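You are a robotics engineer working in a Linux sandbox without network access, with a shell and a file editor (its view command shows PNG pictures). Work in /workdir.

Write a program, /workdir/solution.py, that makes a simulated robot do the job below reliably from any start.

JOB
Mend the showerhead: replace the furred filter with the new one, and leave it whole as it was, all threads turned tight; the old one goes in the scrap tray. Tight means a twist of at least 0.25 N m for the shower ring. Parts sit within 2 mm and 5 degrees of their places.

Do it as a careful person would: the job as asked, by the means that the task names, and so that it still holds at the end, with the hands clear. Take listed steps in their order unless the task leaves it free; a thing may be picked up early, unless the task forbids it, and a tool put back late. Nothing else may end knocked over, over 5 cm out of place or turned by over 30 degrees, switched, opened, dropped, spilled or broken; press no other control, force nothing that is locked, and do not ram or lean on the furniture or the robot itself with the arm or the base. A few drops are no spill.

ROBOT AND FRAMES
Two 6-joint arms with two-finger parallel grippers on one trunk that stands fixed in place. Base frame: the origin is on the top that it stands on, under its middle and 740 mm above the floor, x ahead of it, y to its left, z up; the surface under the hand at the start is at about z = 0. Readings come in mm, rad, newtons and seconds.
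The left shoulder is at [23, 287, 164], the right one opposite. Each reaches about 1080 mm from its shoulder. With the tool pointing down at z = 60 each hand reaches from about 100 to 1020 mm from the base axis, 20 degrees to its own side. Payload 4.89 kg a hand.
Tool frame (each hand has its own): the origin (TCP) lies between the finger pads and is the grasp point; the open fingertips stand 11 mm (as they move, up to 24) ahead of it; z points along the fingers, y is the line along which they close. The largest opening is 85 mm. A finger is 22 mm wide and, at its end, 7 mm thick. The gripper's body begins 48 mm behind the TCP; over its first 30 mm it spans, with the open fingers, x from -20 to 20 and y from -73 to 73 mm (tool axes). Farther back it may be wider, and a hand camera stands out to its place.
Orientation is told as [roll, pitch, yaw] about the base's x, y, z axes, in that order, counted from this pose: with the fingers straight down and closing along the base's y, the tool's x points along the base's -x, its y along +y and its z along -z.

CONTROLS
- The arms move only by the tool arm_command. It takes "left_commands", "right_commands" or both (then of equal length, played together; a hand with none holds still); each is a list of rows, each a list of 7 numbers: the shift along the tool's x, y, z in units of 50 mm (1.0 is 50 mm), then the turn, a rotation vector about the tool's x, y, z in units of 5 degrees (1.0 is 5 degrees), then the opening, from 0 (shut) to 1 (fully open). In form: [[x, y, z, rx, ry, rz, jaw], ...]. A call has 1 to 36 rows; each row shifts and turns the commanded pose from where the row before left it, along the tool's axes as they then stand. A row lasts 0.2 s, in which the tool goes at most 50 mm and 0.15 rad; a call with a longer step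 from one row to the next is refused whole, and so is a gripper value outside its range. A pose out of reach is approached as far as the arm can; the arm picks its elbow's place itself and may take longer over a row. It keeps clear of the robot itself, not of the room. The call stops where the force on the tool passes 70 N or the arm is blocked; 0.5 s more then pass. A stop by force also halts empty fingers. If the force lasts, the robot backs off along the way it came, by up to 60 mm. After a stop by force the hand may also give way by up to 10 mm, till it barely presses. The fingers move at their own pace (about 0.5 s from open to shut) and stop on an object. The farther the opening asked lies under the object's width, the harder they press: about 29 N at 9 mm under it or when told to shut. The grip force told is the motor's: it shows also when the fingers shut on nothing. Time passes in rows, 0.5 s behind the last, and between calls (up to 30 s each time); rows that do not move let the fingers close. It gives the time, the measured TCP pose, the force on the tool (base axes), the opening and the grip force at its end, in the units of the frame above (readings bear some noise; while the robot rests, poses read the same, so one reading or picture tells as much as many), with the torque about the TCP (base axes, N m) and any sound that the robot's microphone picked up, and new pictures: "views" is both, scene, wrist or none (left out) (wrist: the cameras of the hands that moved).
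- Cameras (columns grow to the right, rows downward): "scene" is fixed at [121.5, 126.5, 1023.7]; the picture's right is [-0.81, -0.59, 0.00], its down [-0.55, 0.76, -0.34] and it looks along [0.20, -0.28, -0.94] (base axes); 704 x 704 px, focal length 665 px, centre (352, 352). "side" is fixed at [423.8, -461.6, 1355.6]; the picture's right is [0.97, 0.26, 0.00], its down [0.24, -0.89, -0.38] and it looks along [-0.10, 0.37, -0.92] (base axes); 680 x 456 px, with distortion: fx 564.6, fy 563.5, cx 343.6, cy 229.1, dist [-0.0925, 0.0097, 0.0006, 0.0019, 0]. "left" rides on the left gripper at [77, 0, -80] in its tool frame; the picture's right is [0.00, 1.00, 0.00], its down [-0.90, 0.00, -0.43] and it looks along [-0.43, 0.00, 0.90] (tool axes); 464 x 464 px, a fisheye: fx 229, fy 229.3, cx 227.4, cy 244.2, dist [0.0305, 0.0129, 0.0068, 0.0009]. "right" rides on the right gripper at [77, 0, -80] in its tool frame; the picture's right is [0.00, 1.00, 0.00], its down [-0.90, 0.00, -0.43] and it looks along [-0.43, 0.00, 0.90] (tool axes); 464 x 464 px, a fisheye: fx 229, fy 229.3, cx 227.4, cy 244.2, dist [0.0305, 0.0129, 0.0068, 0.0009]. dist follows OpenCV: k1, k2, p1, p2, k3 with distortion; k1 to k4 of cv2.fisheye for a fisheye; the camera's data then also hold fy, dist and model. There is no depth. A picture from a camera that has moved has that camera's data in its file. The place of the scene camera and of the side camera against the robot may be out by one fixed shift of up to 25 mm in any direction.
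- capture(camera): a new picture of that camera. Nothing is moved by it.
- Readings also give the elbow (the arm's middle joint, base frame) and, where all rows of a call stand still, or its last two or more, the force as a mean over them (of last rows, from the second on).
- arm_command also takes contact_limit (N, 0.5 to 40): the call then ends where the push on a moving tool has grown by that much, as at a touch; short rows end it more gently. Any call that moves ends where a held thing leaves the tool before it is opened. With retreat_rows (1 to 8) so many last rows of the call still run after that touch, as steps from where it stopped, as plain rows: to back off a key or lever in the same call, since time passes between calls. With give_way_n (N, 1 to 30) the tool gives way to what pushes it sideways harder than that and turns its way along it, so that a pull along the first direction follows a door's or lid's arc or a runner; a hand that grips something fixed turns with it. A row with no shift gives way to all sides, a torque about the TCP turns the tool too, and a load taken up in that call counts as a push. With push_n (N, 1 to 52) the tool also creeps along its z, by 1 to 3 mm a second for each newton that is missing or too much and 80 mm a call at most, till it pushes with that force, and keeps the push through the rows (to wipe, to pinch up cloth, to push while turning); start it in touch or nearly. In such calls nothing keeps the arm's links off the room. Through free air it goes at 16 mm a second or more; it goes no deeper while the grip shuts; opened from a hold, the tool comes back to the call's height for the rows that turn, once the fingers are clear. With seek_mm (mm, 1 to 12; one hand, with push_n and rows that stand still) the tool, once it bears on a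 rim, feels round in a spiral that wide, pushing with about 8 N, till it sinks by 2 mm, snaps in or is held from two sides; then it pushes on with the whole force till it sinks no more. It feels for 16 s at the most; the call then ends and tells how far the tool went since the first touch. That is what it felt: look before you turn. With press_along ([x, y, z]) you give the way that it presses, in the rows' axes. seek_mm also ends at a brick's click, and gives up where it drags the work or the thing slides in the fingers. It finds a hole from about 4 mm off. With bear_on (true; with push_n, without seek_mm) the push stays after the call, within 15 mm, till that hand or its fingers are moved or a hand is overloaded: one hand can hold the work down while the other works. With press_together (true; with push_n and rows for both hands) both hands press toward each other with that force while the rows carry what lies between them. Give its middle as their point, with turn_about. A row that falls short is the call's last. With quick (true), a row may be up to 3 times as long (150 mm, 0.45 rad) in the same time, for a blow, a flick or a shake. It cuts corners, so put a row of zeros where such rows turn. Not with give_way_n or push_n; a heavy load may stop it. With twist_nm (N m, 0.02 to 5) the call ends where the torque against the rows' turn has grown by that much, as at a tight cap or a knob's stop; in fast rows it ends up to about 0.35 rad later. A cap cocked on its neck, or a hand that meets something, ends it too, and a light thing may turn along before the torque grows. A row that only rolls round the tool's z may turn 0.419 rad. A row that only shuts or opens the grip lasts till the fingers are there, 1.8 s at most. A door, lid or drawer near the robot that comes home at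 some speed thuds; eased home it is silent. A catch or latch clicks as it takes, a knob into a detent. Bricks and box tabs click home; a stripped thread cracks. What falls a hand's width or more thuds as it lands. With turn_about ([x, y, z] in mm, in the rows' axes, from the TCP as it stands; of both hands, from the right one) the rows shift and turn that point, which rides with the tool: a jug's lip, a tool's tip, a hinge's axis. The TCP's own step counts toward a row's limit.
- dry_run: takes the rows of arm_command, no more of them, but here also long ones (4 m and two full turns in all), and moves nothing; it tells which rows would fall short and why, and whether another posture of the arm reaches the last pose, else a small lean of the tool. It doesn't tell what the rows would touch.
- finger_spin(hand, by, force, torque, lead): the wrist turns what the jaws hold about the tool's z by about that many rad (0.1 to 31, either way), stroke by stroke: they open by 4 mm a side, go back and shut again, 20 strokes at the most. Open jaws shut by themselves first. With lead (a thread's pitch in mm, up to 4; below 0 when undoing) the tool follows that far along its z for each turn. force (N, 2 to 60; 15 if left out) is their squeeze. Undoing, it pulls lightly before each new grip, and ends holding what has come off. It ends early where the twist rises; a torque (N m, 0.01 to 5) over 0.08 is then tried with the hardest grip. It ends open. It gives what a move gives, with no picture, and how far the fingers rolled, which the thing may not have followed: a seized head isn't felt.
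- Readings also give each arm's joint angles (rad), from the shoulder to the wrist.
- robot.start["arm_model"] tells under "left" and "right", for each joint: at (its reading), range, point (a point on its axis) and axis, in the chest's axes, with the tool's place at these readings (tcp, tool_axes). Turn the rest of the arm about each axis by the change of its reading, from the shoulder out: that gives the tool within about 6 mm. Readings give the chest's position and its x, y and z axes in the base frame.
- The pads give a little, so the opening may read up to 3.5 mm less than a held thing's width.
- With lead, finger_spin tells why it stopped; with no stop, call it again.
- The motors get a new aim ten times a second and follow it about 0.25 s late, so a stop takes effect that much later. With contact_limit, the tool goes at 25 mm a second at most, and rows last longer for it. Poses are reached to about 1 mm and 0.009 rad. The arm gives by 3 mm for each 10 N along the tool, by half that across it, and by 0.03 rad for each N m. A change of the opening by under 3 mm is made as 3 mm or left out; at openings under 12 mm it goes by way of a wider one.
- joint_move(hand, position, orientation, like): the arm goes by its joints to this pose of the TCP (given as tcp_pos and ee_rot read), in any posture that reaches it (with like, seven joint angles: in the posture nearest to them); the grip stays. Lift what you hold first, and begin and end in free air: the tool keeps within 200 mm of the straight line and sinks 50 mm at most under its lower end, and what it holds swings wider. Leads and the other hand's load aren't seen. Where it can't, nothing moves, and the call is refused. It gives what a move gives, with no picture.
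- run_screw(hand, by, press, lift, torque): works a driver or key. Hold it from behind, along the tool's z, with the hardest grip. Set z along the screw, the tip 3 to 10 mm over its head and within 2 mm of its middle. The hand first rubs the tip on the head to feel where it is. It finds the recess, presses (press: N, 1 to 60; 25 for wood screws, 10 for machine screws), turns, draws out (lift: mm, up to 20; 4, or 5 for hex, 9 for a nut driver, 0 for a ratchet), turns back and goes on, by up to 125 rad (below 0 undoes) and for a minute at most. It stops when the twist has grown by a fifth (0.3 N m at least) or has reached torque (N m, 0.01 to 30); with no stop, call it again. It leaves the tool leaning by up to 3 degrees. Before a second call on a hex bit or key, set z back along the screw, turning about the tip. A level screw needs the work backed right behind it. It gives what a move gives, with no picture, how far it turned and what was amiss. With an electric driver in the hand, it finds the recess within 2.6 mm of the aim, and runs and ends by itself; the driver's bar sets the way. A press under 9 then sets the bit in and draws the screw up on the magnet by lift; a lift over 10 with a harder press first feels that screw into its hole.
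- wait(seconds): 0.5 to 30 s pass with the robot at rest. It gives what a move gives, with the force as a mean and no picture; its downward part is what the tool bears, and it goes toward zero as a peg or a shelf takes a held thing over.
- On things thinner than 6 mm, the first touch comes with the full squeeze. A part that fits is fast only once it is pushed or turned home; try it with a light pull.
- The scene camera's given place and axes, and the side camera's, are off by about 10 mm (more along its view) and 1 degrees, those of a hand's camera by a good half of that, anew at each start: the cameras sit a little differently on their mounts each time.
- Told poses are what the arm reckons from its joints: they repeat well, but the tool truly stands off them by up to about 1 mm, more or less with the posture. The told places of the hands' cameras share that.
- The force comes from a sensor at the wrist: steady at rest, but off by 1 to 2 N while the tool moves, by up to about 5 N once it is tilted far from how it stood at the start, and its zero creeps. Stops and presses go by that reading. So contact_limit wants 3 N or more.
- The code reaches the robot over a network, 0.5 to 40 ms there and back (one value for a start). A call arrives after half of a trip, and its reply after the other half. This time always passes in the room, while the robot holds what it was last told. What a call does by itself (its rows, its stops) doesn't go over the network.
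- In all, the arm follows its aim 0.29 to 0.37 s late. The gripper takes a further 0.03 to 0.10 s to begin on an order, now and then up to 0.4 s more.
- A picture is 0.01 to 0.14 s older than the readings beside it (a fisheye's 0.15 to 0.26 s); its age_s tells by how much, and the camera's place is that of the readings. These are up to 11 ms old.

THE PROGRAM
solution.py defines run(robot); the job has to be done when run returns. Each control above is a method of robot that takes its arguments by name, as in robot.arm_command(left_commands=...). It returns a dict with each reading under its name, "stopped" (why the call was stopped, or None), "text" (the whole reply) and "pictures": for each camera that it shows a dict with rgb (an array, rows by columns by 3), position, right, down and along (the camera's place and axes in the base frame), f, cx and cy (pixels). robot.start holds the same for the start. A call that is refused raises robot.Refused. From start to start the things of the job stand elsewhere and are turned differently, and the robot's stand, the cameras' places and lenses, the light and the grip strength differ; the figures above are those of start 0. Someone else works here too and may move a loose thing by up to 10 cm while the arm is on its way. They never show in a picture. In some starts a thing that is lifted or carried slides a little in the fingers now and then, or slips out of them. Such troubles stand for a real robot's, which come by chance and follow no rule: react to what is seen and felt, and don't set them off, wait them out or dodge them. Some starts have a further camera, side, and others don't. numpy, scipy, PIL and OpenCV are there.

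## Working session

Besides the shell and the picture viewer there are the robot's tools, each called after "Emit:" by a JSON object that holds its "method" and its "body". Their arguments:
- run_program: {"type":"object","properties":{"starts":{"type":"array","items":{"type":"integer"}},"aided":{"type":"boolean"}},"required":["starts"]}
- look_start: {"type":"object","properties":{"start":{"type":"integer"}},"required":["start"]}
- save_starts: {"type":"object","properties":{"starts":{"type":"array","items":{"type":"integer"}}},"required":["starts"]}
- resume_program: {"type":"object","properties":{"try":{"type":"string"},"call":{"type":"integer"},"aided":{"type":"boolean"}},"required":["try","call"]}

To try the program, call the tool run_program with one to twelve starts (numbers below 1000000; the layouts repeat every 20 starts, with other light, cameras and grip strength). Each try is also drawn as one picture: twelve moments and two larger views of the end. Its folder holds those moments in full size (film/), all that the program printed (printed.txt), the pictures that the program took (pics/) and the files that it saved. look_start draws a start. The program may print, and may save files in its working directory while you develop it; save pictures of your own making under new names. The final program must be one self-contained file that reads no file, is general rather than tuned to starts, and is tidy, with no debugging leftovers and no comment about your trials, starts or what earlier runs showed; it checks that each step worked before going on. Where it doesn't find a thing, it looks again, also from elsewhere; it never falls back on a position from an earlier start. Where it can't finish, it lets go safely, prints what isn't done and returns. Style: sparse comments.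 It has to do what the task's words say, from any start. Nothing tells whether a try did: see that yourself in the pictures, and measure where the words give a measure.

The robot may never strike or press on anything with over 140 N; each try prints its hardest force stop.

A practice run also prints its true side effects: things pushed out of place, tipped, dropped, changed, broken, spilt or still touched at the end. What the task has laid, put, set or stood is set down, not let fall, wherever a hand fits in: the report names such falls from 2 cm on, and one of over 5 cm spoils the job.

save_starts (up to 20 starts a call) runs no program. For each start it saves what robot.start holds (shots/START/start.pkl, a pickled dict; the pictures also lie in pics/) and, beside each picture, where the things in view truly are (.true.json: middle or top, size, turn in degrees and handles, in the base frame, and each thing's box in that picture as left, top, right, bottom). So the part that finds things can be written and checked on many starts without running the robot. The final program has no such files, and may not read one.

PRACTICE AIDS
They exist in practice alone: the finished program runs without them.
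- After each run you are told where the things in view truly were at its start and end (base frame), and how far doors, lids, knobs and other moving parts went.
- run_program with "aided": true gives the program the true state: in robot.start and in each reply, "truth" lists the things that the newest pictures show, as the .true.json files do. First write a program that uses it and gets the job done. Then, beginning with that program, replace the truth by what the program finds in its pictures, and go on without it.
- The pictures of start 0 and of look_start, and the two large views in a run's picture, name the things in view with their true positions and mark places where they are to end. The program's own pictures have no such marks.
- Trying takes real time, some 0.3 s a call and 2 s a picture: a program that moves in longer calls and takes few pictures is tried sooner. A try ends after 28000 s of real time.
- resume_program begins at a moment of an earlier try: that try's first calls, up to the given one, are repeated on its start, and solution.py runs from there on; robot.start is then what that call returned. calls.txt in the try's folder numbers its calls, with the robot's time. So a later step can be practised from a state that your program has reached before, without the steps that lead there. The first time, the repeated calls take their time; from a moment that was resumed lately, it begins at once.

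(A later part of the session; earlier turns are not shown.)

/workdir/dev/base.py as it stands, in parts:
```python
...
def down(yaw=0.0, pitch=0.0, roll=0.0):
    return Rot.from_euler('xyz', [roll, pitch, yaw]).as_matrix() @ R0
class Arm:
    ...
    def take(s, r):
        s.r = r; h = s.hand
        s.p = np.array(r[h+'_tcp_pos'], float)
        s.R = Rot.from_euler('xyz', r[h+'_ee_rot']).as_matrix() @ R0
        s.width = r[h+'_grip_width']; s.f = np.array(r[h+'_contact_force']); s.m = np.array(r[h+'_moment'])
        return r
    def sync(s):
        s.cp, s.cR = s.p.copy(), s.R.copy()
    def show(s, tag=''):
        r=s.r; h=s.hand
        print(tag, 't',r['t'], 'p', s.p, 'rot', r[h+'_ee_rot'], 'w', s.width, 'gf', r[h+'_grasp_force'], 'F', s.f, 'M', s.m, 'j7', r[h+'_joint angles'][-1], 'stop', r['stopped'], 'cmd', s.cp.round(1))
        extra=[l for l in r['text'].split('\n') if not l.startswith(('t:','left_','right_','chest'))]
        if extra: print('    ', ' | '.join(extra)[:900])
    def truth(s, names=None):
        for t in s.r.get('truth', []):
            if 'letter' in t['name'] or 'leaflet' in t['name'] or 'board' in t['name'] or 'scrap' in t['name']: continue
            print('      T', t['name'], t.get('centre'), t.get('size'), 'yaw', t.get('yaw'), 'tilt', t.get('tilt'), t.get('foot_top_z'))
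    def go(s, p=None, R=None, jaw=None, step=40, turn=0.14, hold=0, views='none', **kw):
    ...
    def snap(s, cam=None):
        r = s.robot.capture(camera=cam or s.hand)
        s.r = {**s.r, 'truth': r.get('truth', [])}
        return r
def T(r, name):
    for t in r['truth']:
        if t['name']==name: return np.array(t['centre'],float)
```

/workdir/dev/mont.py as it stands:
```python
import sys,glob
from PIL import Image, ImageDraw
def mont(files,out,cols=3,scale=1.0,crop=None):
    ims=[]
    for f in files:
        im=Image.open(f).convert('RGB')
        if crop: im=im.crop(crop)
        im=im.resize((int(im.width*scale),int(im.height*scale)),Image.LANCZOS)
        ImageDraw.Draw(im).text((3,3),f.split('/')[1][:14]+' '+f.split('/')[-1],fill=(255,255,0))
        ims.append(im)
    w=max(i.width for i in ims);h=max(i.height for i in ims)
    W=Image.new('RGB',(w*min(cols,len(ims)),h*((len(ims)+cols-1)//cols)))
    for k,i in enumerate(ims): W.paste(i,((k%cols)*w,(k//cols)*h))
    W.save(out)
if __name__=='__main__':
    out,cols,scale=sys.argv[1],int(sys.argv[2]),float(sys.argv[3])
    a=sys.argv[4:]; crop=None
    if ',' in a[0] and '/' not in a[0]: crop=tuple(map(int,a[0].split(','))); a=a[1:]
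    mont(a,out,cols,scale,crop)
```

View /tmp/a.png

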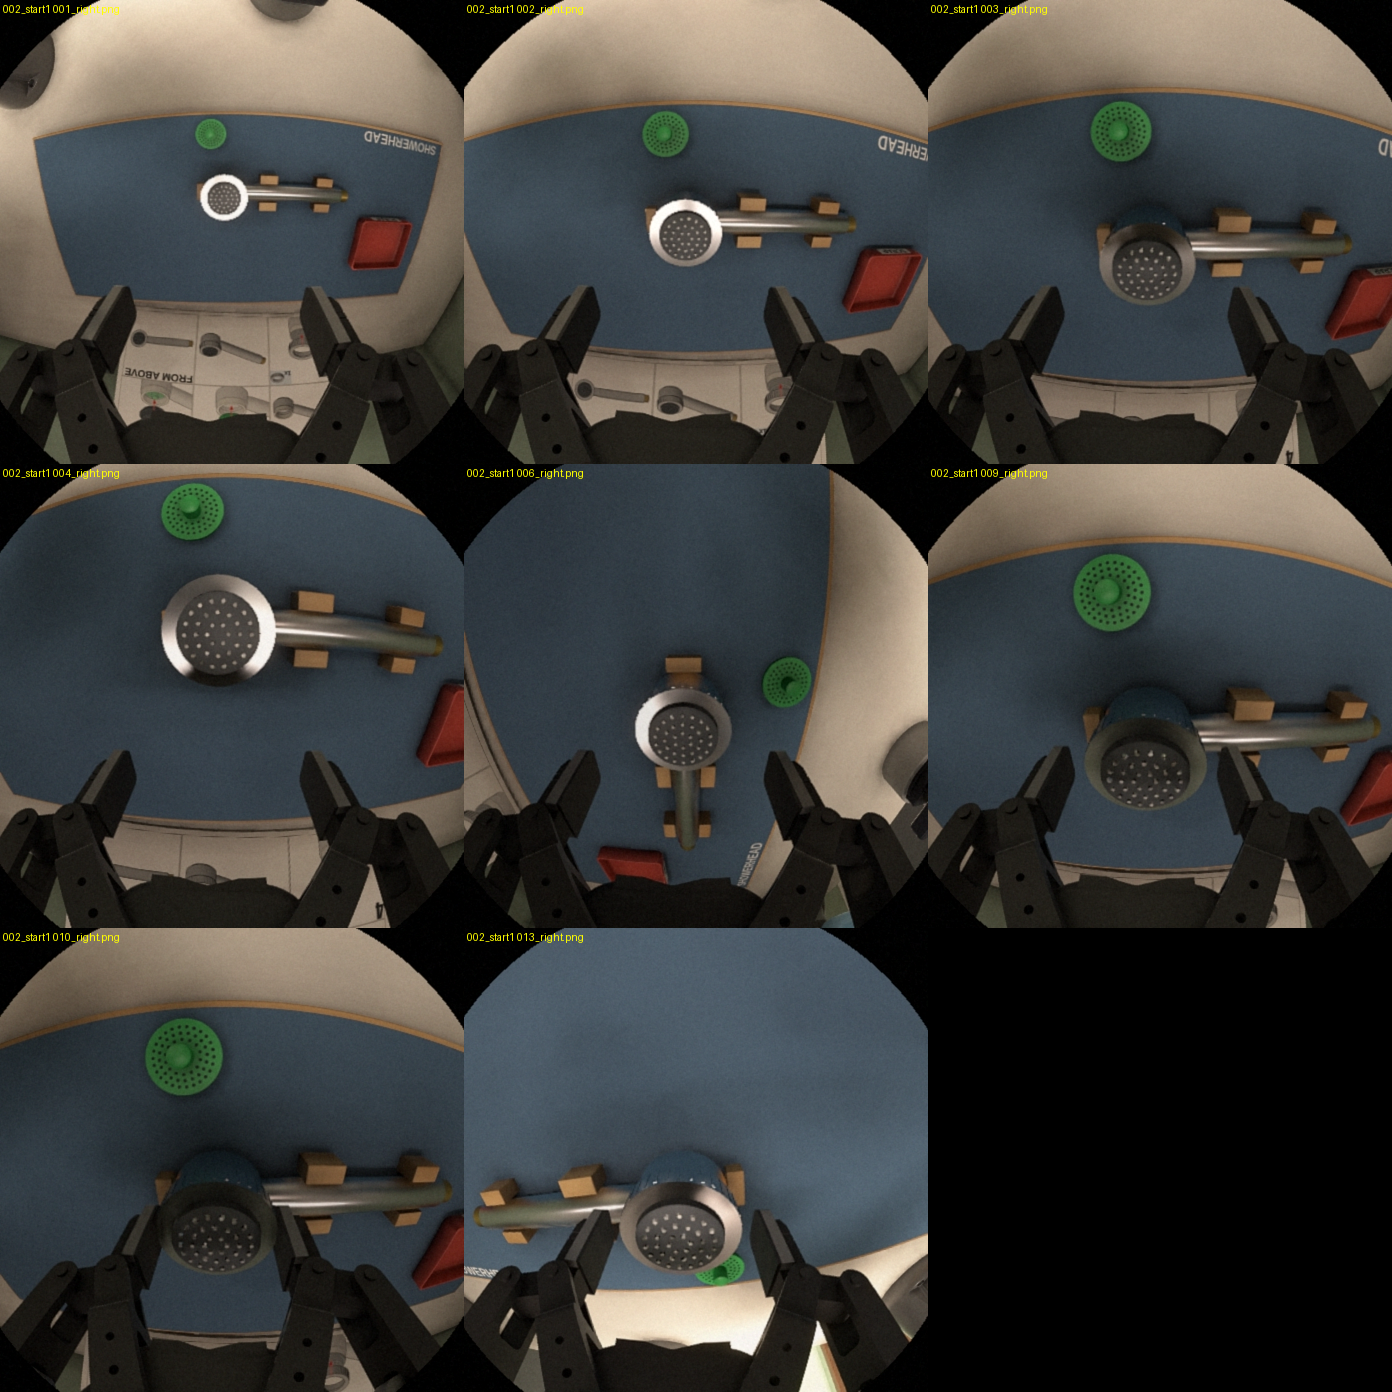

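```bash
cd /workdir/dev; cat > e2.py <<'EOF'
def run(robot):
    a = Arm(robot)
    c = np.array([300,-80.,50])
    for k in range(6):
        r=a.take(robot.finger_spin(hand='right', by=-3.14, force=25, torque=1.0, lead=-2.0)); a.sync(); a.show('spin')
        a.snap(); a.truth()
        if a.width<62: break
    a.jaw=0.5
    a.go(a.cp+[0,0,30], step=8, views='both'); a.show('lift'); a.truth()
EOF
cat base.py e2.py > ../solution.py
```

```text
(no output)
```

Emit:
{"method": "resume_program", "body": {"try": "runs/002_start1", "call": 9, "aided": true}}

```text
start 1: the program ran to its end; ended at 130 s after 9 calls; force stops 0; side effects: sh bezel is still touched; picture: runs/003_start1/film.png
truly, at the start (base frame, mm): filter middle [221.0, -98.0, 21.0], turned -50.0 degrees; spray plate middle [300.0, -80.0, 55.0], turned -90.0 degrees; shower ring middle [300.0, -80.0, 50.0], turned -90.0 degrees; scrap top [380.0, 190.0, 16.0], turned -90.0 degrees; showerhead leaflet middle [635.0, -69.0, 133.0], turned -93.0 degrees; blue work board middle [350.0, -50.0, 16.0], turned -90.0 degrees; scrap tray middle [380.0, 190.0, 23.0], turned -90.0 degrees; showerhead middle [300.0, -4.0, 32.0], turned -90.0 degrees
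truly, at the end (base frame, mm): filter middle [221.0, -98.0, 21.0], turned -50.0 degrees; spray plate middle [299.0, -81.0, 55.0], turned -90.0 degrees; shower ring middle [299.0, -81.0, 90.0], turned 40.0 degrees; scrap top [380.0, 190.0, 16.0], turned -90.0 degrees; showerhead middle [299.0, -4.0, 32.0], turned -90.0 degrees; blue work board middle [350.0, -50.0, 16.0], turned -90.0 degrees; scrap tray middle [380.0, 190.0, 23.0], turned -90.0 degrees; showerhead leaflet middle [635.0, -69.0, 133.0], turned -93.0 degrees
wer ring [300.0, -81.0, 52.0] [58.0, 58.0, 15.0] yaw -99.0 tilt 0 [45.0, 60.0]
      T showerhead [300.0, -4.0, 32.0] [207.0, 54.0, 40.0] yaw -90.0 tilt 0 [12.0, 52.0]
spin t 82.1 p [299.6 -80.7  68.3] rot [0.002, 0.002, 2.998] w 72.0 gf 0.0 F [ 0.5 -0.4 -0.1] M [0.05 0.06 0.01] j7 -2.368 stop None cmd [299.6 -80.7  68.3]
     fingers rolled: -3.142 | strokes: 3
      T filter [221.0, -98.0, 21.0] [41.0, 41.0, 18.0] yaw -50.0 tilt 0 [12.0, 30.0]
      T spray plate [300.0, -80.0, 55.0] [49.0, 49.0, 18.0] yaw -90.0 tilt 0 [46.0, 64.0]
      T shower ring [300.0, -81.0, 53.0] [58.0, 58.0, 15.0] yaw 81.0 tilt 0 [46.0, 61.0]
      T showerhead [299.0, -4.0, 32.0] [207.0, 54.0, 40.0] yaw -90.0 tilt 0 [12.0, 52.0]
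spin t 111.7 p [298.9 -80.7  69.5] rot [0.004, 0.002, 3.0] w 72.0 gf 0.2 F [ 0.3 -0.2  0.2] M [0.02 0.02 0.  ] j7 -2.37 stop None cmd [298.9 -80.7  69.5]
     fingers rolled: -3.142 | strokes: 3
      T filter [221.0, -98.0, 21.0] [41.0, 41.0, 18.0] yaw -50.0 tilt 0 [12.0, 30.0]
      T spray plate [299.0, -81.0, 55.0] [49.0, 49.0, 18.0] yaw -90.0 tilt 0 [46.0, 64.0]
      T shower ring [299.0, -81.0, 54.0] [58.0, 58.0, 15.0] yaw -100.0 tilt 0 [47.0, 62.0]
      T showerhead [299.0, -4.0, 32.0] [207.0, 54.0, 40.0] yaw -90.0 tilt 0 [12.0, 52.0]
spin t 128.7 p [299.9 -80.4  75.4] rot [0.002, 0.0, -2.934] w 58.0 gf 24.2 F [ 0.3 -0.5 -0.7] M [ 0.06  0.04 -0.01] j7 -2.721 stop it has come off its thread and is still held cmd [299.9 -80.4  75.4]
     fingers rolled: -2.443 | strokes: 2 | stopped: it has come off its thread and is still held
      T filter [221.0, -98.0, 21.0] [41.0, 41.0, 18.0] yaw -50.0 tilt 0 [12.0, 30.0]
      T spray plate [299.0, -81.0, 55.0] [49.0, 49.0, 18.0] yaw -90.0 tilt 0 [46.0, 64.0]
      T shower ring [300.0, -80.0, 60.0] [58.0, 58.0, 15.0] yaw 40.0 tilt 0 [53.0, 68.0]
      T showerhead [299.0, -4.0, 32.0] [207.0, 54.0, 40.0] yaw -90.0 tilt 0 [12.0, 52.0]
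lift t 130.2 p [299.5 -80.6 105.1] rot [0.002, 0.0, -2.934] w 58.0 gf 25.0 F [ 0.1 -0.2 -0.6] M [ 0.03  0.   -0.02] j7 -2.721 stop None cmd [299.9 -80.4 105.4]
     right joints allow a turn about the tool's z of: [5.76, -0.349]
      T filter [221.0, -98.0, 21.0] [41.0, 41.0, 18.0] yaw -50.0 tilt 0 [12.0, 30.0]
      T spray plate [299.0, -81.0, 55.0] [49.0, 49.0, 18.0] yaw -90.0 tilt 0 [46.0, 64.0]
      T shower ring [299.0, -81.0, 90.0] [58.0, 58.0, 15.0] yaw 40.0 tilt 0 [83.0, 98.0]
      T showerhead [299.0, -4.0, 32.0] [207.0, 54.0, 40.0] yaw -90.0 tilt 0 [12.0, 52.0]
```

```bash
cd /workdir/dev; cat > e3.py <<'EOF'
def run(robot):
    a = Arm(robot); a.jaw=0.5
    c = np.array([299.5,-80.5,50])
    a.go(R=down(1.57)); a.go([400,-200,105], down(0), views='wrist'); a.show('over')
    a.go([400,-200,42], step=20); a.go([400,-200,28], step=2, contact_limit=4); a.show('touch')
    a.go(jaw=75, hold=3, views='wrist'); a.show('open'); a.truth()
    a.go([400,-200,110], step=20, views='wrist'); a.truth()
    a.go([c[0]+70,c[1],110], views='wrist'); a.truth()
    a.go([c[0],c[1],110], jaw=60, views='wrist'); 
    a.go([c[0],c[1],77], jaw=60, step=8, views='wrist'); a.show('at plate')
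    a.go(jaw=30, hold=4, views='wrist'); a.show('grip plate'); a.truth()
    a.go(a.cp+[0,0,30], step=6, views='both'); a.show('lift'); a.truth()
    a.go([400,-100,107], views='wrist'); a.show('over')
    a.go([400,-100,50], step=20); a.go([400,-100,30], step=2, contact_limit=4); a.show('touch')
    a.go(jaw=60, hold=3, views='wrist'); a.show('open'); a.truth()
    a.go([400,-100,110], step=20, views='wrist'); a.truth()
    a.go([c[0]+70,c[1],110], jaw=85, views='both'); a.truth()
    a.go([c[0],c[1],110], views='wrist'); a.truth()
    a.go([c[0],c[1],80], views='wrist'); a.truth()
EOF
cat base.py e3.py > ../solution.py; cat ../runs/003_start1/calls.txt | tail -3
```

```text
16 128.7 s finger_spin
17 128.7 s capture
18 130.2 s arm_command
```

Emit:
{"method": "resume_program", "body": {"try": "runs/003_start1", "call": 18, "aided": true}}

```text
start 1: the program ran to its end; ended at 162 s after 19 calls; force stops 0; side effects: none; picture: runs/004_start1/film.png
truly, at the start (base frame, mm): filter middle [221.0, -98.0, 21.0], turned -50.0 degrees; spray plate middle [300.0, -80.0, 55.0], turned -90.0 degrees; shower ring middle [300.0, -80.0, 50.0], turned -90.0 degrees; scrap top [380.0, 190.0, 16.0], turned -90.0 degrees; showerhead leaflet middle [635.0, -69.0, 133.0], turned -93.0 degrees; blue work board middle [350.0, -50.0, 16.0], turned -90.0 degrees; scrap tray middle [380.0, 190.0, 23.0], turned -90.0 degrees; showerhead middle [300.0, -4.0, 32.0], turned -90.0 degrees
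truly, at the end (base frame, mm): filter middle [221.0, -98.0, 21.0], turned -50.0 degrees; spray plate middle [400.0, -100.0, 21.0], turned -90.0 degrees; shower ring middle [401.0, -200.0, 20.0], turned -151.0 degrees; furred filter middle [299.0, -80.0, 43.0], turned -90.0 degrees; scrap top [380.0, 190.0, 16.0], turned -90.0 degrees; showerhead middle [299.0, -4.0, 32.0], turned -90.0 degrees; blue work board middle [350.0, -50.0, 16.0], turned -90.0 degrees; scrap tray middle [380.0, 190.0, 23.0], turned -90.0 degrees; showerhead leaflet middle [635.0, -69.0, 133.0], turned -93.0 degrees
, as far along as the tool got
open t 157.0 p [399.8 -99.8  43.7] rot [0.002, 0.0, 0.004] w 59.6 gf 0.0 F [0.  0.1 0.3] M [-0.01 -0.01  0.02] j7 0.461 stop None cmd [399.8 -99.8  43.8]
     right joints allow a turn about the tool's z of: [2.443, -3.491]
      T filter [221.0, -98.0, 21.0] [41.0, 41.0, 18.0] yaw -50.0 tilt 0 [12.0, 30.0]
      T spray plate [400.0, -100.0, 21.0] [49.0, 49.0, 18.0] yaw -90.0 tilt 0 [12.0, 30.0]
      T shower ring [401.0, -200.0, 20.0] [58.0, 58.0, 15.0] yaw -151.0 tilt 0 [12.0, 27.0]
      T furred filter [299.0, -80.0, 43.0] [41.0, 41.0, 18.0] yaw -90.0 tilt 0 [34.0, 52.0]
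      T showerhead [299.0, -4.0, 32.0] [207.0, 54.0, 40.0] yaw -90.0 tilt 0 [12.0, 52.0]
      T filter [221.0, -98.0, 21.0] [41.0, 41.0, 18.0] yaw -50.0 tilt 0 [12.0, 30.0]
      T spray plate [400.0, -100.0, 21.0] [49.0, 49.0, 18.0] yaw -90.0 tilt 0 [12.0, 30.0]
      T shower ring [401.0, -200.0, 20.0] [58.0, 58.0, 15.0] yaw -151.0 tilt 0 [12.0, 27.0]
      T furred filter [299.0, -80.0, 43.0] [41.0, 41.0, 18.0] yaw -90.0 tilt 0 [34.0, 52.0]
      T showerhead [299.0, -4.0, 32.0] [207.0, 54.0, 40.0] yaw -90.0 tilt 0 [12.0, 52.0]
      T filter [221.0, -98.0, 21.0] [41.0, 41.0, 18.0] yaw -50.0 tilt 0 [12.0, 30.0]
      T spray plate [400.0, -100.0, 21.0] [49.0, 49.0, 18.0] yaw -90.0 tilt 0 [12.0, 30.0]
      T shower ring [401.0, -200.0, 20.0] [58.0, 58.0, 15.0] yaw -151.0 tilt 0 [12.0, 27.0]
      T furred filter [299.0, -80.0, 43.0] [41.0, 41.0, 18.0] yaw -90.0 tilt 0 [34.0, 52.0]
      T showerhead [299.0, -4.0, 32.0] [207.0, 54.0, 40.0] yaw -90.0 tilt 0 [12.0, 52.0]
      T filter [221.0, -98.0, 21.0] [41.0, 41.0, 18.0] yaw -50.0 tilt 0 [12.0, 30.0]
      T spray plate [400.0, -100.0, 21.0] [49.0, 49.0, 18.0] yaw -90.0 tilt 0 [12.0, 30.0]
      T shower ring [401.0, -200.0, 20.0] [58.0, 58.0, 15.0] yaw -151.0 tilt 0 [12.0, 27.0]
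      T furred filter [299.0, -80.0, 43.0] [41.0, 41.0, 18.0] yaw -90.0 tilt 0 [34.0, 52.0]
      T showerhead [299.0, -4.0, 32.0] [207.0, 54.0, 40.0] yaw -90.0 tilt 0 [12.0, 52.0]
      T filter [221.0, -98.0, 21.0] [41.0, 41.0, 18.0] yaw -50.0 tilt 0 [12.0, 30.0]
      T spray plate [400.0, -100.0, 21.0] [49.0, 49.0, 18.0] yaw -90.0 tilt 0 [12.0, 30.0]
      T shower ring [401.0, -200.0, 20.0] [58.0, 58.0, 15.0] yaw -151.0 tilt 0 [12.0, 27.0]
      T furred filter [299.0, -80.0, 43.0] [41.0, 41.0, 18.0] yaw -90.0 tilt 0 [34.0, 52.0]
      T showerhead [299.0, -4.0, 32.0] [207.0, 54.0, 40.0] yaw -90.0 tilt 0 [12.0, 52.0]
```

```bash
cd /workdir; grep -v -e '      T ' -e 'joints allow' runs/004_start1/printed.txt | cut -c1-330; python3 dev/mont.py /tmp/a.png 4 1.25 90,100,370,380 $(ls runs/004_start1/pics/*right.png | tail -14)
```

```text
over t 136.6 p [ 400.7 -200.   105.1] rot [-0.003, 0.002, 0.002] w 58.0 gf 25.2 F [-0.1  0.2 -0.7] M [-0.05 -0.02  0.  ] j7 0.237 stop None cmd [ 400. -200.  105.]
touch t 139.8 p [ 400.8 -199.8   34.6] rot [-0.003, 0.0, 0.004] w 58.0 gf 24.9 F [ 0.6 -0.3  0.6] M [0.05 0.06 0.01] j7 0.236 stop stopped in row 6 (right hand): the force on the tool changed by as much as was asked; the commanded pose now lies on the row's line, as far along as the tool got cmd [ 400.8 -199.8   34.6]
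open t 141.5 p [ 400.8 -199.8   34.6] rot [-0.003, 0.0, 0.004] w 75.2 gf 0.1 F [ 0.1 -0.1  0.3] M [0.   0.01 0.01] j7 0.236 stop None cmd [ 400.8 -199.8   34.6]
at plate t 147.2 p [299.2 -80.1  77.7] rot [0.002, 0.0, 0.004] w 60.0 gf 0.1 F [ 0.  -0.2  0.1] M [ 0.03 -0.01  0.01] j7 0.625 stop None cmd [299.5 -80.5  77. ]
grip plate t 149.3 p [299.2 -80.1  77.9] rot [0.003, 0.0, 0.004] w 40.8 gf 23.3 F [ 0.1 -0.1  0.2] M [0.04 0.02 0.01] j7 0.625 stop None cmd [299.5 -80.5  77. ]
lift t 151.0 p [299.2 -80.4 107.6] rot [0.002, 0.0, 0.004] w 40.8 gf 23.6 F [ 0.2 -0.1 -0.6] M [0.01 0.02 0.  ] j7 0.625 stop None cmd [299.5 -80.5 107. ]
over t 152.3 p [ 400.2 -100.9  107.2] rot [0.003, 0.0, 0.004] w 40.8 gf 24.1 F [ 0.  -0.1 -0.5] M [ 0.   -0.01  0.01] j7 0.457 stop None cmd [ 400. -100.  107.]
touch t 155.3 p [399.8 -99.8  43.8] rot [0.002, 0.0, 0.004] w 40.8 gf 23.4 F [ 0.6 -0.1  0.7] M [0.03 0.01 0.02] j7 0.461 stop stopped in row 6 (right hand): the force on the tool changed by as much as was asked; the commanded pose now lies on the row's line, as far along as the tool got cmd [399.8 -99.8  43.8]
open t 157.0 p [399.8 -99.8  43.7] rot [0.002, 0.0, 0.004] w 59.6 gf 0.0 F [0.  0.1 0.3] M [-0.01 -0.01  0.02] j7 0.461 stop None cmd [399.8 -99.8  43.8]
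```

View /tmp/a.png

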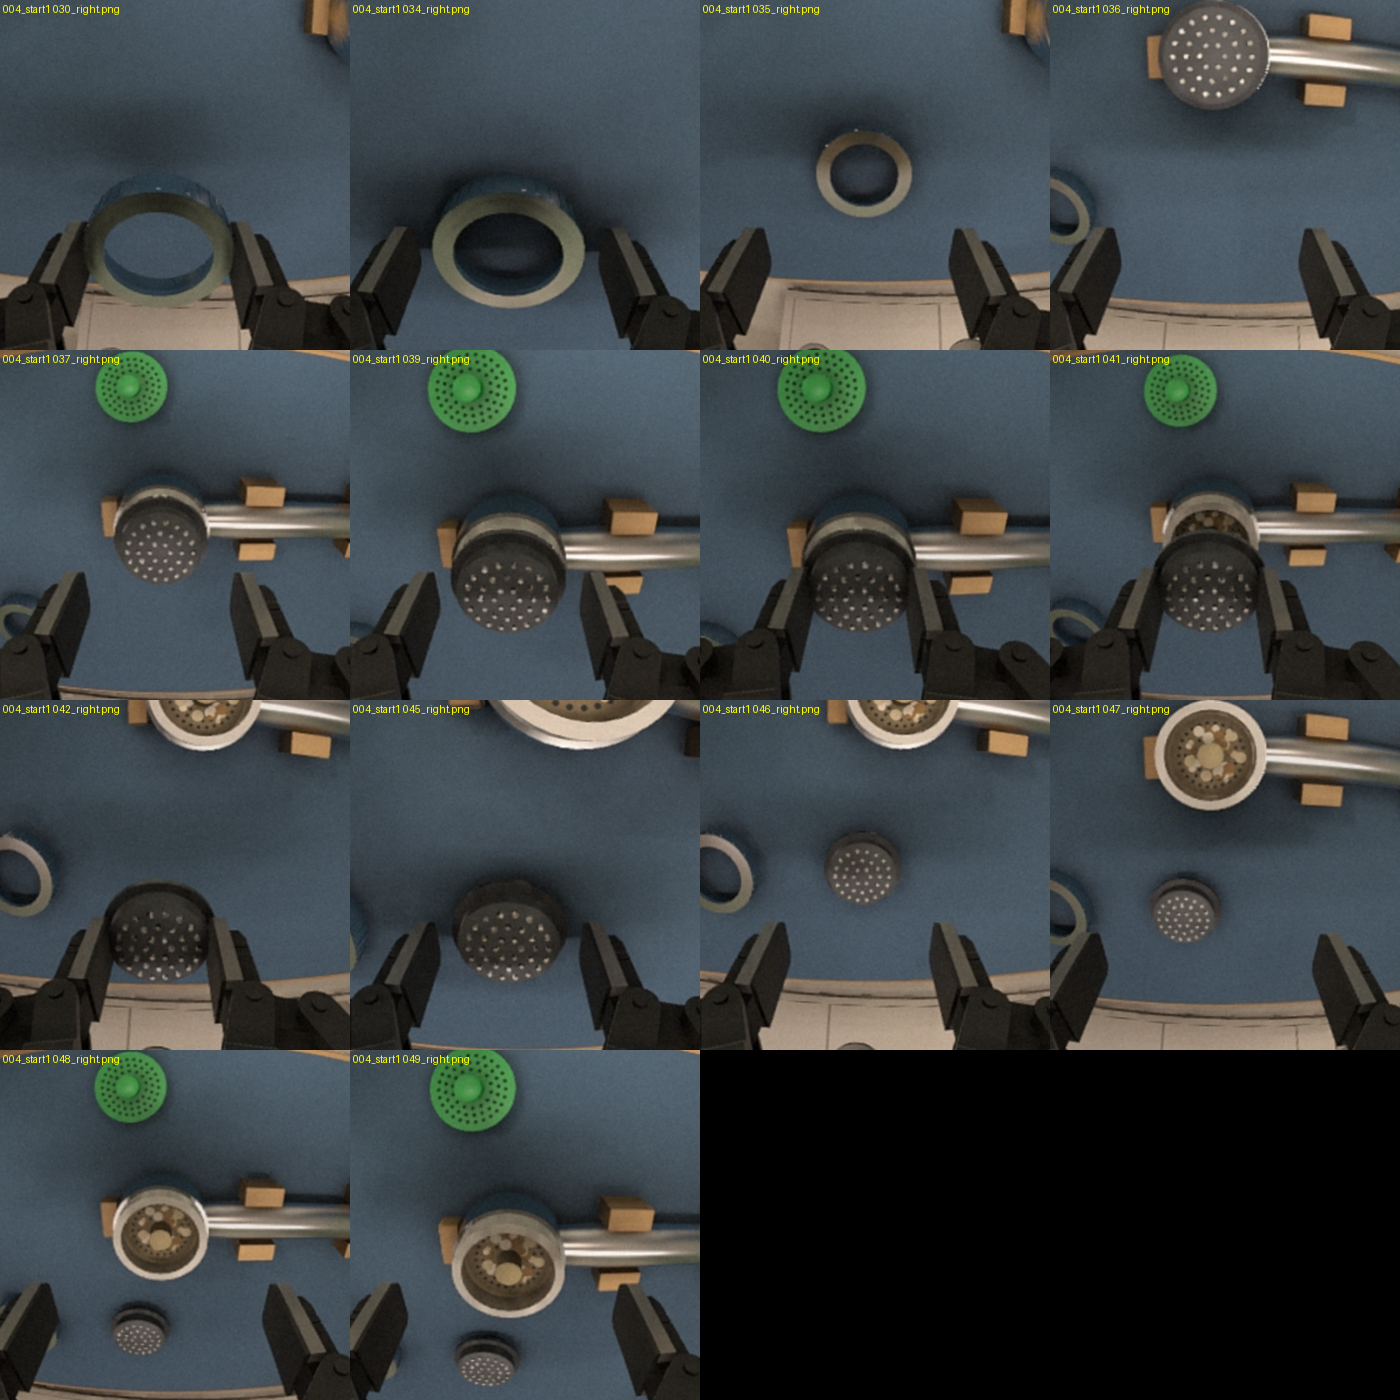

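```bash
cd /workdir/dev; sed -i "s/if not l.startswith(('t:','left_','right_','chest'))/if not l.startswith(('t:','left_','right_','chest','right joints','left joints','stopped:'))/; s/'stop', r\['stopped'\], /'stop', (r['stopped'] or '')[:110], /" base.py
cat >> base.py <<'EOF'
def tr(a, *names):
    print('      T', '; '.join(f"{t['name']} {t['centre']} yaw {t['yaw']} tilt {t['tilt']}" for t in a.r.get('truth', []) if t['name'] in names))
EOF
cat > e4.py <<'EOF'
def run(robot):
    a = Arm(robot)
    c = np.array([299.3,-80.3,50])
    a.go([c[0],c[1],85], down(0), jaw=18, hold=3, views='wrist'); a.show('pre')
    a.go([c[0],c[1],68], step=3, contact_limit=4, views='wrist'); a.show('in')
    a.go(jaw=0, hold=4, views='wrist'); a.show('grip'); tr(a,'furred filter','showerhead')
    a.go([c[0],c[1],100], step=6, views='both'); a.show('lift'); tr(a,'furred filter','showerhead')
    a.go([380,190,100], views='wrist'); a.go([380,190,56], step=20); a.go([380,190,40], step=2, contact_limit=4); a.show('touch')
    a.go(jaw=30, hold=3, views='wrist'); tr(a,'furred filter','scrap tray')
    a.go([380,190,110], step=20, views='wrist')
    a.go([c[0]+70,c[1],110], jaw=85, views='wrist')
    a.go([c[0],c[1],100], views='wrist')
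    f=T(a.r,'filter')
    a.go([f[0],f[1],100], jaw=30, views='wrist')
    a.go([f[0],f[1],46], step=10, views='wrist'); a.show('at new')
    a.go(jaw=0, hold=4, views='wrist'); a.show('grip'); tr(a,'filter')
    a.go([f[0],f[1],100], step=10, views='wrist'); tr(a,'filter')
    a.go([c[0],c[1],100], views='wrist'); a.show('over'); tr(a,'filter','showerhead')
    a.go([c[0],c[1],62], step=2, contact_limit=4, views='wrist'); a.show('touch'); tr(a,'filter','showerhead')
    a.go(jaw=18, hold=3, views='wrist'); a.show('open'); tr(a,'filter','showerhead')
    a.go([c[0],c[1],100], step=8, views='wrist'); tr(a,'filter','showerhead')
    a.go([c[0]+70,c[1],110], jaw=60, views='wrist')
    a.go([400,-100,100]); a.go([400,-100,44], step=12); a.go(jaw=30, hold=4); a.show('grip plate')
    a.go([400,-100,100], step=12); a.go([c[0],c[1],100], views='wrist'); tr(a,'spray plate','showerhead')
    a.go([c[0],c[1],72], step=2, contact_limit=4, views='wrist'); a.show('touch'); tr(a,'spray plate','showerhead')
    a.go(jaw=60, hold=3); a.go([c[0],c[1],110], step=10, jaw=80, views='wrist'); tr(a,'spray plate','showerhead')
    a.go([400.8,-199.8,110]); a.go([400.8,-199.8,34.6], step=15); a.go(jaw=45, hold=4); a.show('grip ring')
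    a.go([400.8,-199.8,100], step=15); a.go([c[0],c[1],100], views='wrist'); tr(a,'shower ring','showerhead')
    a.go([c[0],c[1],62], step=2, contact_limit=4, views='wrist'); a.show('touch'); tr(a,'shower ring','showerhead','spray plate')
    for k in range(3):
        r=a.take(robot.finger_spin(hand='right', by=8, force=25, torque=0.45, lead=2.0)); a.sync(); a.show('spin')
        a.snap(); tr(a,'shower ring','showerhead','spray plate')
        if r['stopped']: break
    a.go(a.cp+[0,0,60], jaw=85, step=10, views='both'); tr(a,'shower ring','showerhead','spray plate')
EOF
cat base.py e4.py > ../solution.py; cat ../runs/004_start1/calls.txt | tail -1
```

```text
37 162.0 s arm_command
```

Emit:
{"method": "resume_program", "body": {"try": "runs/004_start1", "call": 37, "aided": true}}

```text
start 1: the program ran to its end; ended at 291 s after 39 calls; force stops 0; side effects: none; picture: runs/005_start1/film.png
truly, at the start (base frame, mm): filter middle [221.0, -98.0, 21.0], turned -50.0 degrees; spray plate middle [300.0, -80.0, 55.0], turned -90.0 degrees; shower ring middle [300.0, -80.0, 50.0], turned -90.0 degrees; scrap top [380.0, 190.0, 16.0], turned -90.0 degrees; showerhead leaflet middle [635.0, -69.0, 133.0], turned -93.0 degrees; blue work board middle [350.0, -50.0, 16.0], turned -90.0 degrees; scrap tray middle [380.0, 190.0, 23.0], turned -90.0 degrees; showerhead middle [300.0, -4.0, 32.0], turned -90.0 degrees
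truly, at the end (base frame, mm): filter middle [299.0, -80.0, 43.0], turned -48.0 degrees; spray plate middle [299.0, -81.0, 55.0], turned -90.0 degrees; shower ring middle [300.0, -81.0, 50.0], turned -160.0 degrees; furred filter middle [380.0, 190.0, 25.0], turned -98.0 degrees; scrap top [380.0, 190.0, 16.0], turned -90.0 degrees; showerhead middle [299.0, -4.0, 32.0], turned -90.0 degrees; blue work board middle [350.0, -50.0, 16.0], turned -90.0 degrees; scrap tray middle [380.0, 190.0, 23.0], turned -90.0 degrees; showerhead leaflet middle [635.0, -69.0, 133.0], turned -93.0 degrees
.0, -80.0, 77.0] yaw -90.0 tilt 0; showerhead [299.0, -4.0, 32.0] yaw -90.0 tilt 0
touch t 205.8 p [299.1 -80.6  77.9] rot [0.0, -0.002, -0.004] w 40.8 gf 24.7 F [ 0.1 -0.1  0.7] M [ 0.01 -0.01  0.01] j7 0.632 stop stopped in row 13 (right hand): the force on the tool changed by as much as was asked; the commanded pose now  cmd [299.1 -80.6  77.9]
     stopped in row 13 (right hand): the force on the tool changed by as much as was asked; the commanded pose now lies on the row's line, as far along as the tool got
      T spray plate [299.0, -80.0, 55.0] yaw -90.0 tilt 0; showerhead [299.0, -4.0, 32.0] yaw -90.0 tilt 0
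      T spray plate [299.0, -80.0, 55.0] yaw -90.0 tilt 0; showerhead [299.0, -4.0, 32.0] yaw -90.0 tilt 0
grip ring t 214.2 p [ 401.5 -200.1   34.3] rot [0.002, 0.0, -0.004] w 58.0 gf 24.8 F [-0.3 -0.3  0.6] M [0.04 0.03 0.01] j7 0.239 stop  cmd [ 400.8 -199.8   34.6]
      T shower ring [299.0, -80.0, 85.0] yaw -151.0 tilt 0; showerhead [299.0, -4.0, 32.0] yaw -90.0 tilt 0
touch t 221.5 p [299.6 -80.8  69.3] rot [0.002, 0.0, -0.004] w 58.0 gf 24.2 F [0.3 0.  0. ] M [-0.02  0.01  0.02] j7 0.63 stop stopped in row 18 (right hand): the force on the tool changed by as much as was asked; the commanded pose now  cmd [299.6 -80.8  69.3]
     stopped in row 18 (right hand): the force on the tool changed by as much as was asked; the commanded pose now lies on the row's line, as far along as the tool got
      T spray plate [299.0, -80.0, 55.0] yaw -90.0 tilt 0; shower ring [299.0, -81.0, 54.0] yaw -152.0 tilt 0; showerhead [300.0, -4.0, 32.0] yaw -90.0 tilt 0
spin t 251.9 p [298.9 -80.8  66.9] rot [0.002, 0.0, -1.728] w 72.0 gf 0.0 F [ 0.2 -0.1  0.1] M [0.   0.04 0.02] j7 2.356 stop  cmd [298.9 -80.8  66.9]
     fingers rolled: 7.994 | strokes: 4
      T spray plate [298.0, -81.0, 55.0] yaw -91.0 tilt 0; shower ring [299.0, -81.0, 52.0] yaw 110.0 tilt 0; showerhead [300.0, -4.0, 32.0] yaw -91.0 tilt 0
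spin t 288.9 p [298.8 -81.   65.8] rot [0.002, -0.005, 0.493] w 72.0 gf 0.0 F [0.3 0.  0.1] M [0.   0.06 0.  ] j7 0.136 stop the twist at the wrist rose to the torque asked for cmd [298.8 -81.   65.8]
     fingers rolled: 4.747 | strokes: 4
      T spray plate [299.0, -81.0, 55.0] yaw -90.0 tilt 0; shower ring [300.0, -81.0, 50.0] yaw -160.0 tilt 0; showerhead [299.0, -4.0, 32.0] yaw -90.0 tilt 0
      T spray plate [299.0, -81.0, 55.0] yaw -90.0 tilt 0; shower ring [300.0, -81.0, 50.0] yaw -160.0 tilt 0; showerhead [299.0, -4.0, 32.0] yaw -90.0 tilt 0
```

```bash
cd /workdir; ls runs dev; grep -v -e 'joints allow' -e '^     stopped' runs/005_start1/printed.txt | cut -c1-200 | head -24; python3 dev/mont.py /tmp/a.png 5 1.1 100,130,350,380 $(ls runs/005_start1/pics/*right.png | tail -25)
```

```text
dev:
base.py
e1.py
e2.py
e3.py
e4.py
mont.py

runs:
002_start1
003_start1
004_start1
005_start1
pre t 163.5 p [299.6 -80.8  84.8] rot [0.004, 0.0, -0.003] w 17.6 gf 0.1 F [-0.1 -0.1 -0.3] M [ 0.   -0.02 -0.01] j7 0.63 stop  cmd [299.3 -80.3  85. ]
in t 165.6 p [299.4 -80.7  70. ] rot [0.002, 0.0, -0.003] w 17.6 gf 0.6 F [-0.4 -0.2  1.2] M [-0.01 -0.03  0.01] j7 0.63 stop stopped in row 6 (right hand): the force on the tool changed by as much as
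grip t 167.5 p [299.4 -80.7  70. ] rot [0.002, 0.0, -0.003] w 12.0 gf 25.4 F [-0.2 -0.4  0.5] M [ 0.05 -0.03  0.02] j7 0.63 stop  cmd [299.4 -80.7  70. ]
      T furred filter [299.0, -81.0, 43.0] yaw -90.0 tilt 0; showerhead [299.0, -4.0, 32.0] yaw -90.0 tilt 0
lift t 169.4 p [299.9 -80.6  99.6] rot [0.002, 0.0, -0.003] w 12.0 gf 24.7 F [ 0.  -0.3 -0.2] M [0.03 0.   0.  ] j7 0.63 stop  cmd [299.3 -80.3 100. ]
      T furred filter [300.0, -80.0, 73.0] yaw -90.0 tilt 0; showerhead [299.0, -4.0, 32.0] yaw -90.0 tilt 0
touch t 174.3 p [380.8 190.3  52.3] rot [0.002, 0.0, -0.003] w 12.0 gf 25.1 F [ 0.1 -0.1  0.9] M [ 0.02 -0.02  0.03] j7 0.895 stop stopped in row 4 (right hand): the force on the tool changed by as mu
      T furred filter [380.0, 190.0, 25.0] yaw -98.0 tilt 0; scrap tray [380.0, 190.0, 23.0] yaw -90.0 tilt 0
at new t 183.6 p [220.9 -98.   46.8] rot [0.002, -0.002, -0.003] w 30.4 gf 0.0 F [0.  0.1 0. ] M [-0.03  0.01  0.02] j7 0.73 stop  cmd [221. -98.  46.]
grip t 185.5 p [220.9 -98.   46.7] rot [0.002, -0.002, -0.003] w 12.0 gf 24.5 F [0.3 0.  0.1] M [0.   0.05 0.02] j7 0.73 stop  cmd [221. -98.  46.]
      T filter [221.0, -98.0, 21.0] yaw -50.0 tilt 0
      T filter [221.0, -98.0, 75.0] yaw -50.0 tilt 0
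over t 188.7 p [299.  -80.1 100.4] rot [0.002, 0.0, -0.004] w 12.0 gf 24.7 F [-0.1  0.  -0.1] M [-0.01 -0.02  0.01] j7 0.634 stop  cmd [299.3 -80.3 100. ]
      T filter [299.0, -80.0, 75.0] yaw -50.0 tilt 0; showerhead [299.0, -4.0, 32.0] yaw -90.0 tilt 0
touch t 191.2 p [299.1 -80.1  85. ] rot [0.0, -0.002, -0.004] w 12.0 gf 24.6 F [ 0.1 -0.8  0.6] M [-0.05 -0.02  0.01] j7 0.634 stop stopped in row 10 (right hand): the force on the tool changed by as 
      T filter [300.0, -80.0, 59.0] yaw -50.0 tilt 2; showerhead [299.0, -4.0, 32.0] yaw -90.0 tilt 0
open t 192.9 p [299.  -79.8  85.3] rot [0.002, -0.002, -0.004] w 17.6 gf 0.1 F [0.1 0.1 0.1] M [-0.02  0.01  0.01] j7 0.634 stop  cmd [299.1 -80.1  85. ]
      T filter [300.0, -80.0, 43.0] yaw -48.0 tilt 0; showerhead [299.0, -4.0, 32.0] yaw -90.0 tilt 0
      T filter [300.0, -80.0, 43.0] yaw -48.0 tilt 0; showerhead [299.0, -4.0, 32.0] yaw -90.0 tilt 0
grip plate t 199.7 p [ 399.9 -100.    44.1] rot [0.002, -0.002, -0.004] w 40.8 gf 24.9 F [-0.4  0.1  0.4] M [-0.04 -0.03  0.01] j7 0.468 stop  cmd [ 400. -100.   44.]
      T spray plate [299.0, -80.0, 77.0] yaw -90.0 tilt 0; showerhead [299.0, -4.0, 32.0] yaw -90.0 tilt 0
touch t 205.8 p [299.1 -80.6  77.9] rot [0.0, -0.002, -0.004] w 40.8 gf 24.7 F [ 0.1 -0.1  0.7] M [ 0.01 -0.01  0.01] j7 0.632 stop stopped in row 13 (right hand): the force on the tool changed by as 
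      T spray plate [299.0, -80.0, 55.0] yaw -90.0 tilt 0; showerhead [299.0, -4.0, 32.0] yaw -90.0 tilt 0
      T spray plate [299.0, -80.0, 55.0] yaw -90.0 tilt 0; showerhead [299.0, -4.0, 32.0] yaw -90.0 tilt 0
```

View /tmp/a.png

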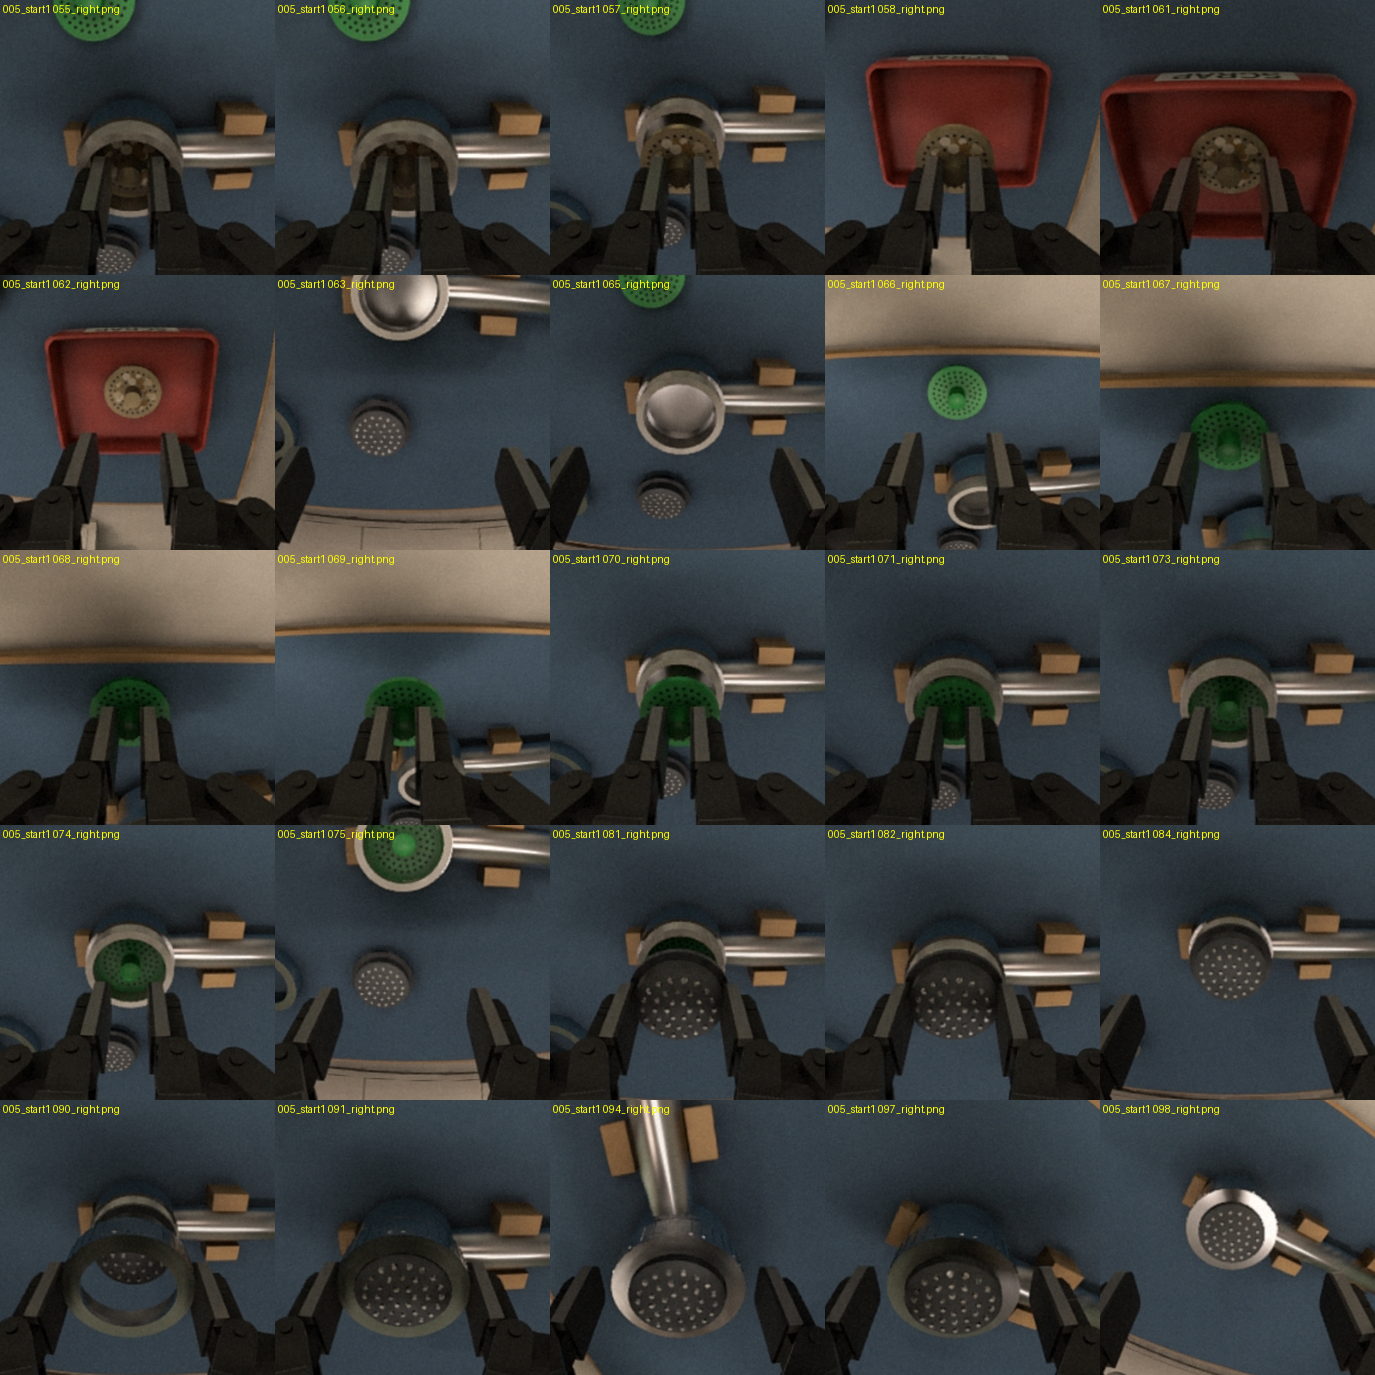

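```bash
cd /workdir; df -h . | tail -1
python3 dev/mont.py /tmp/a.png 3 0.68 shots/{1,2,3,4,8,9,12,16,18}/pics/000_side.png
```

```text
/dev/vda        252G  1.5G   80G   2% /
```

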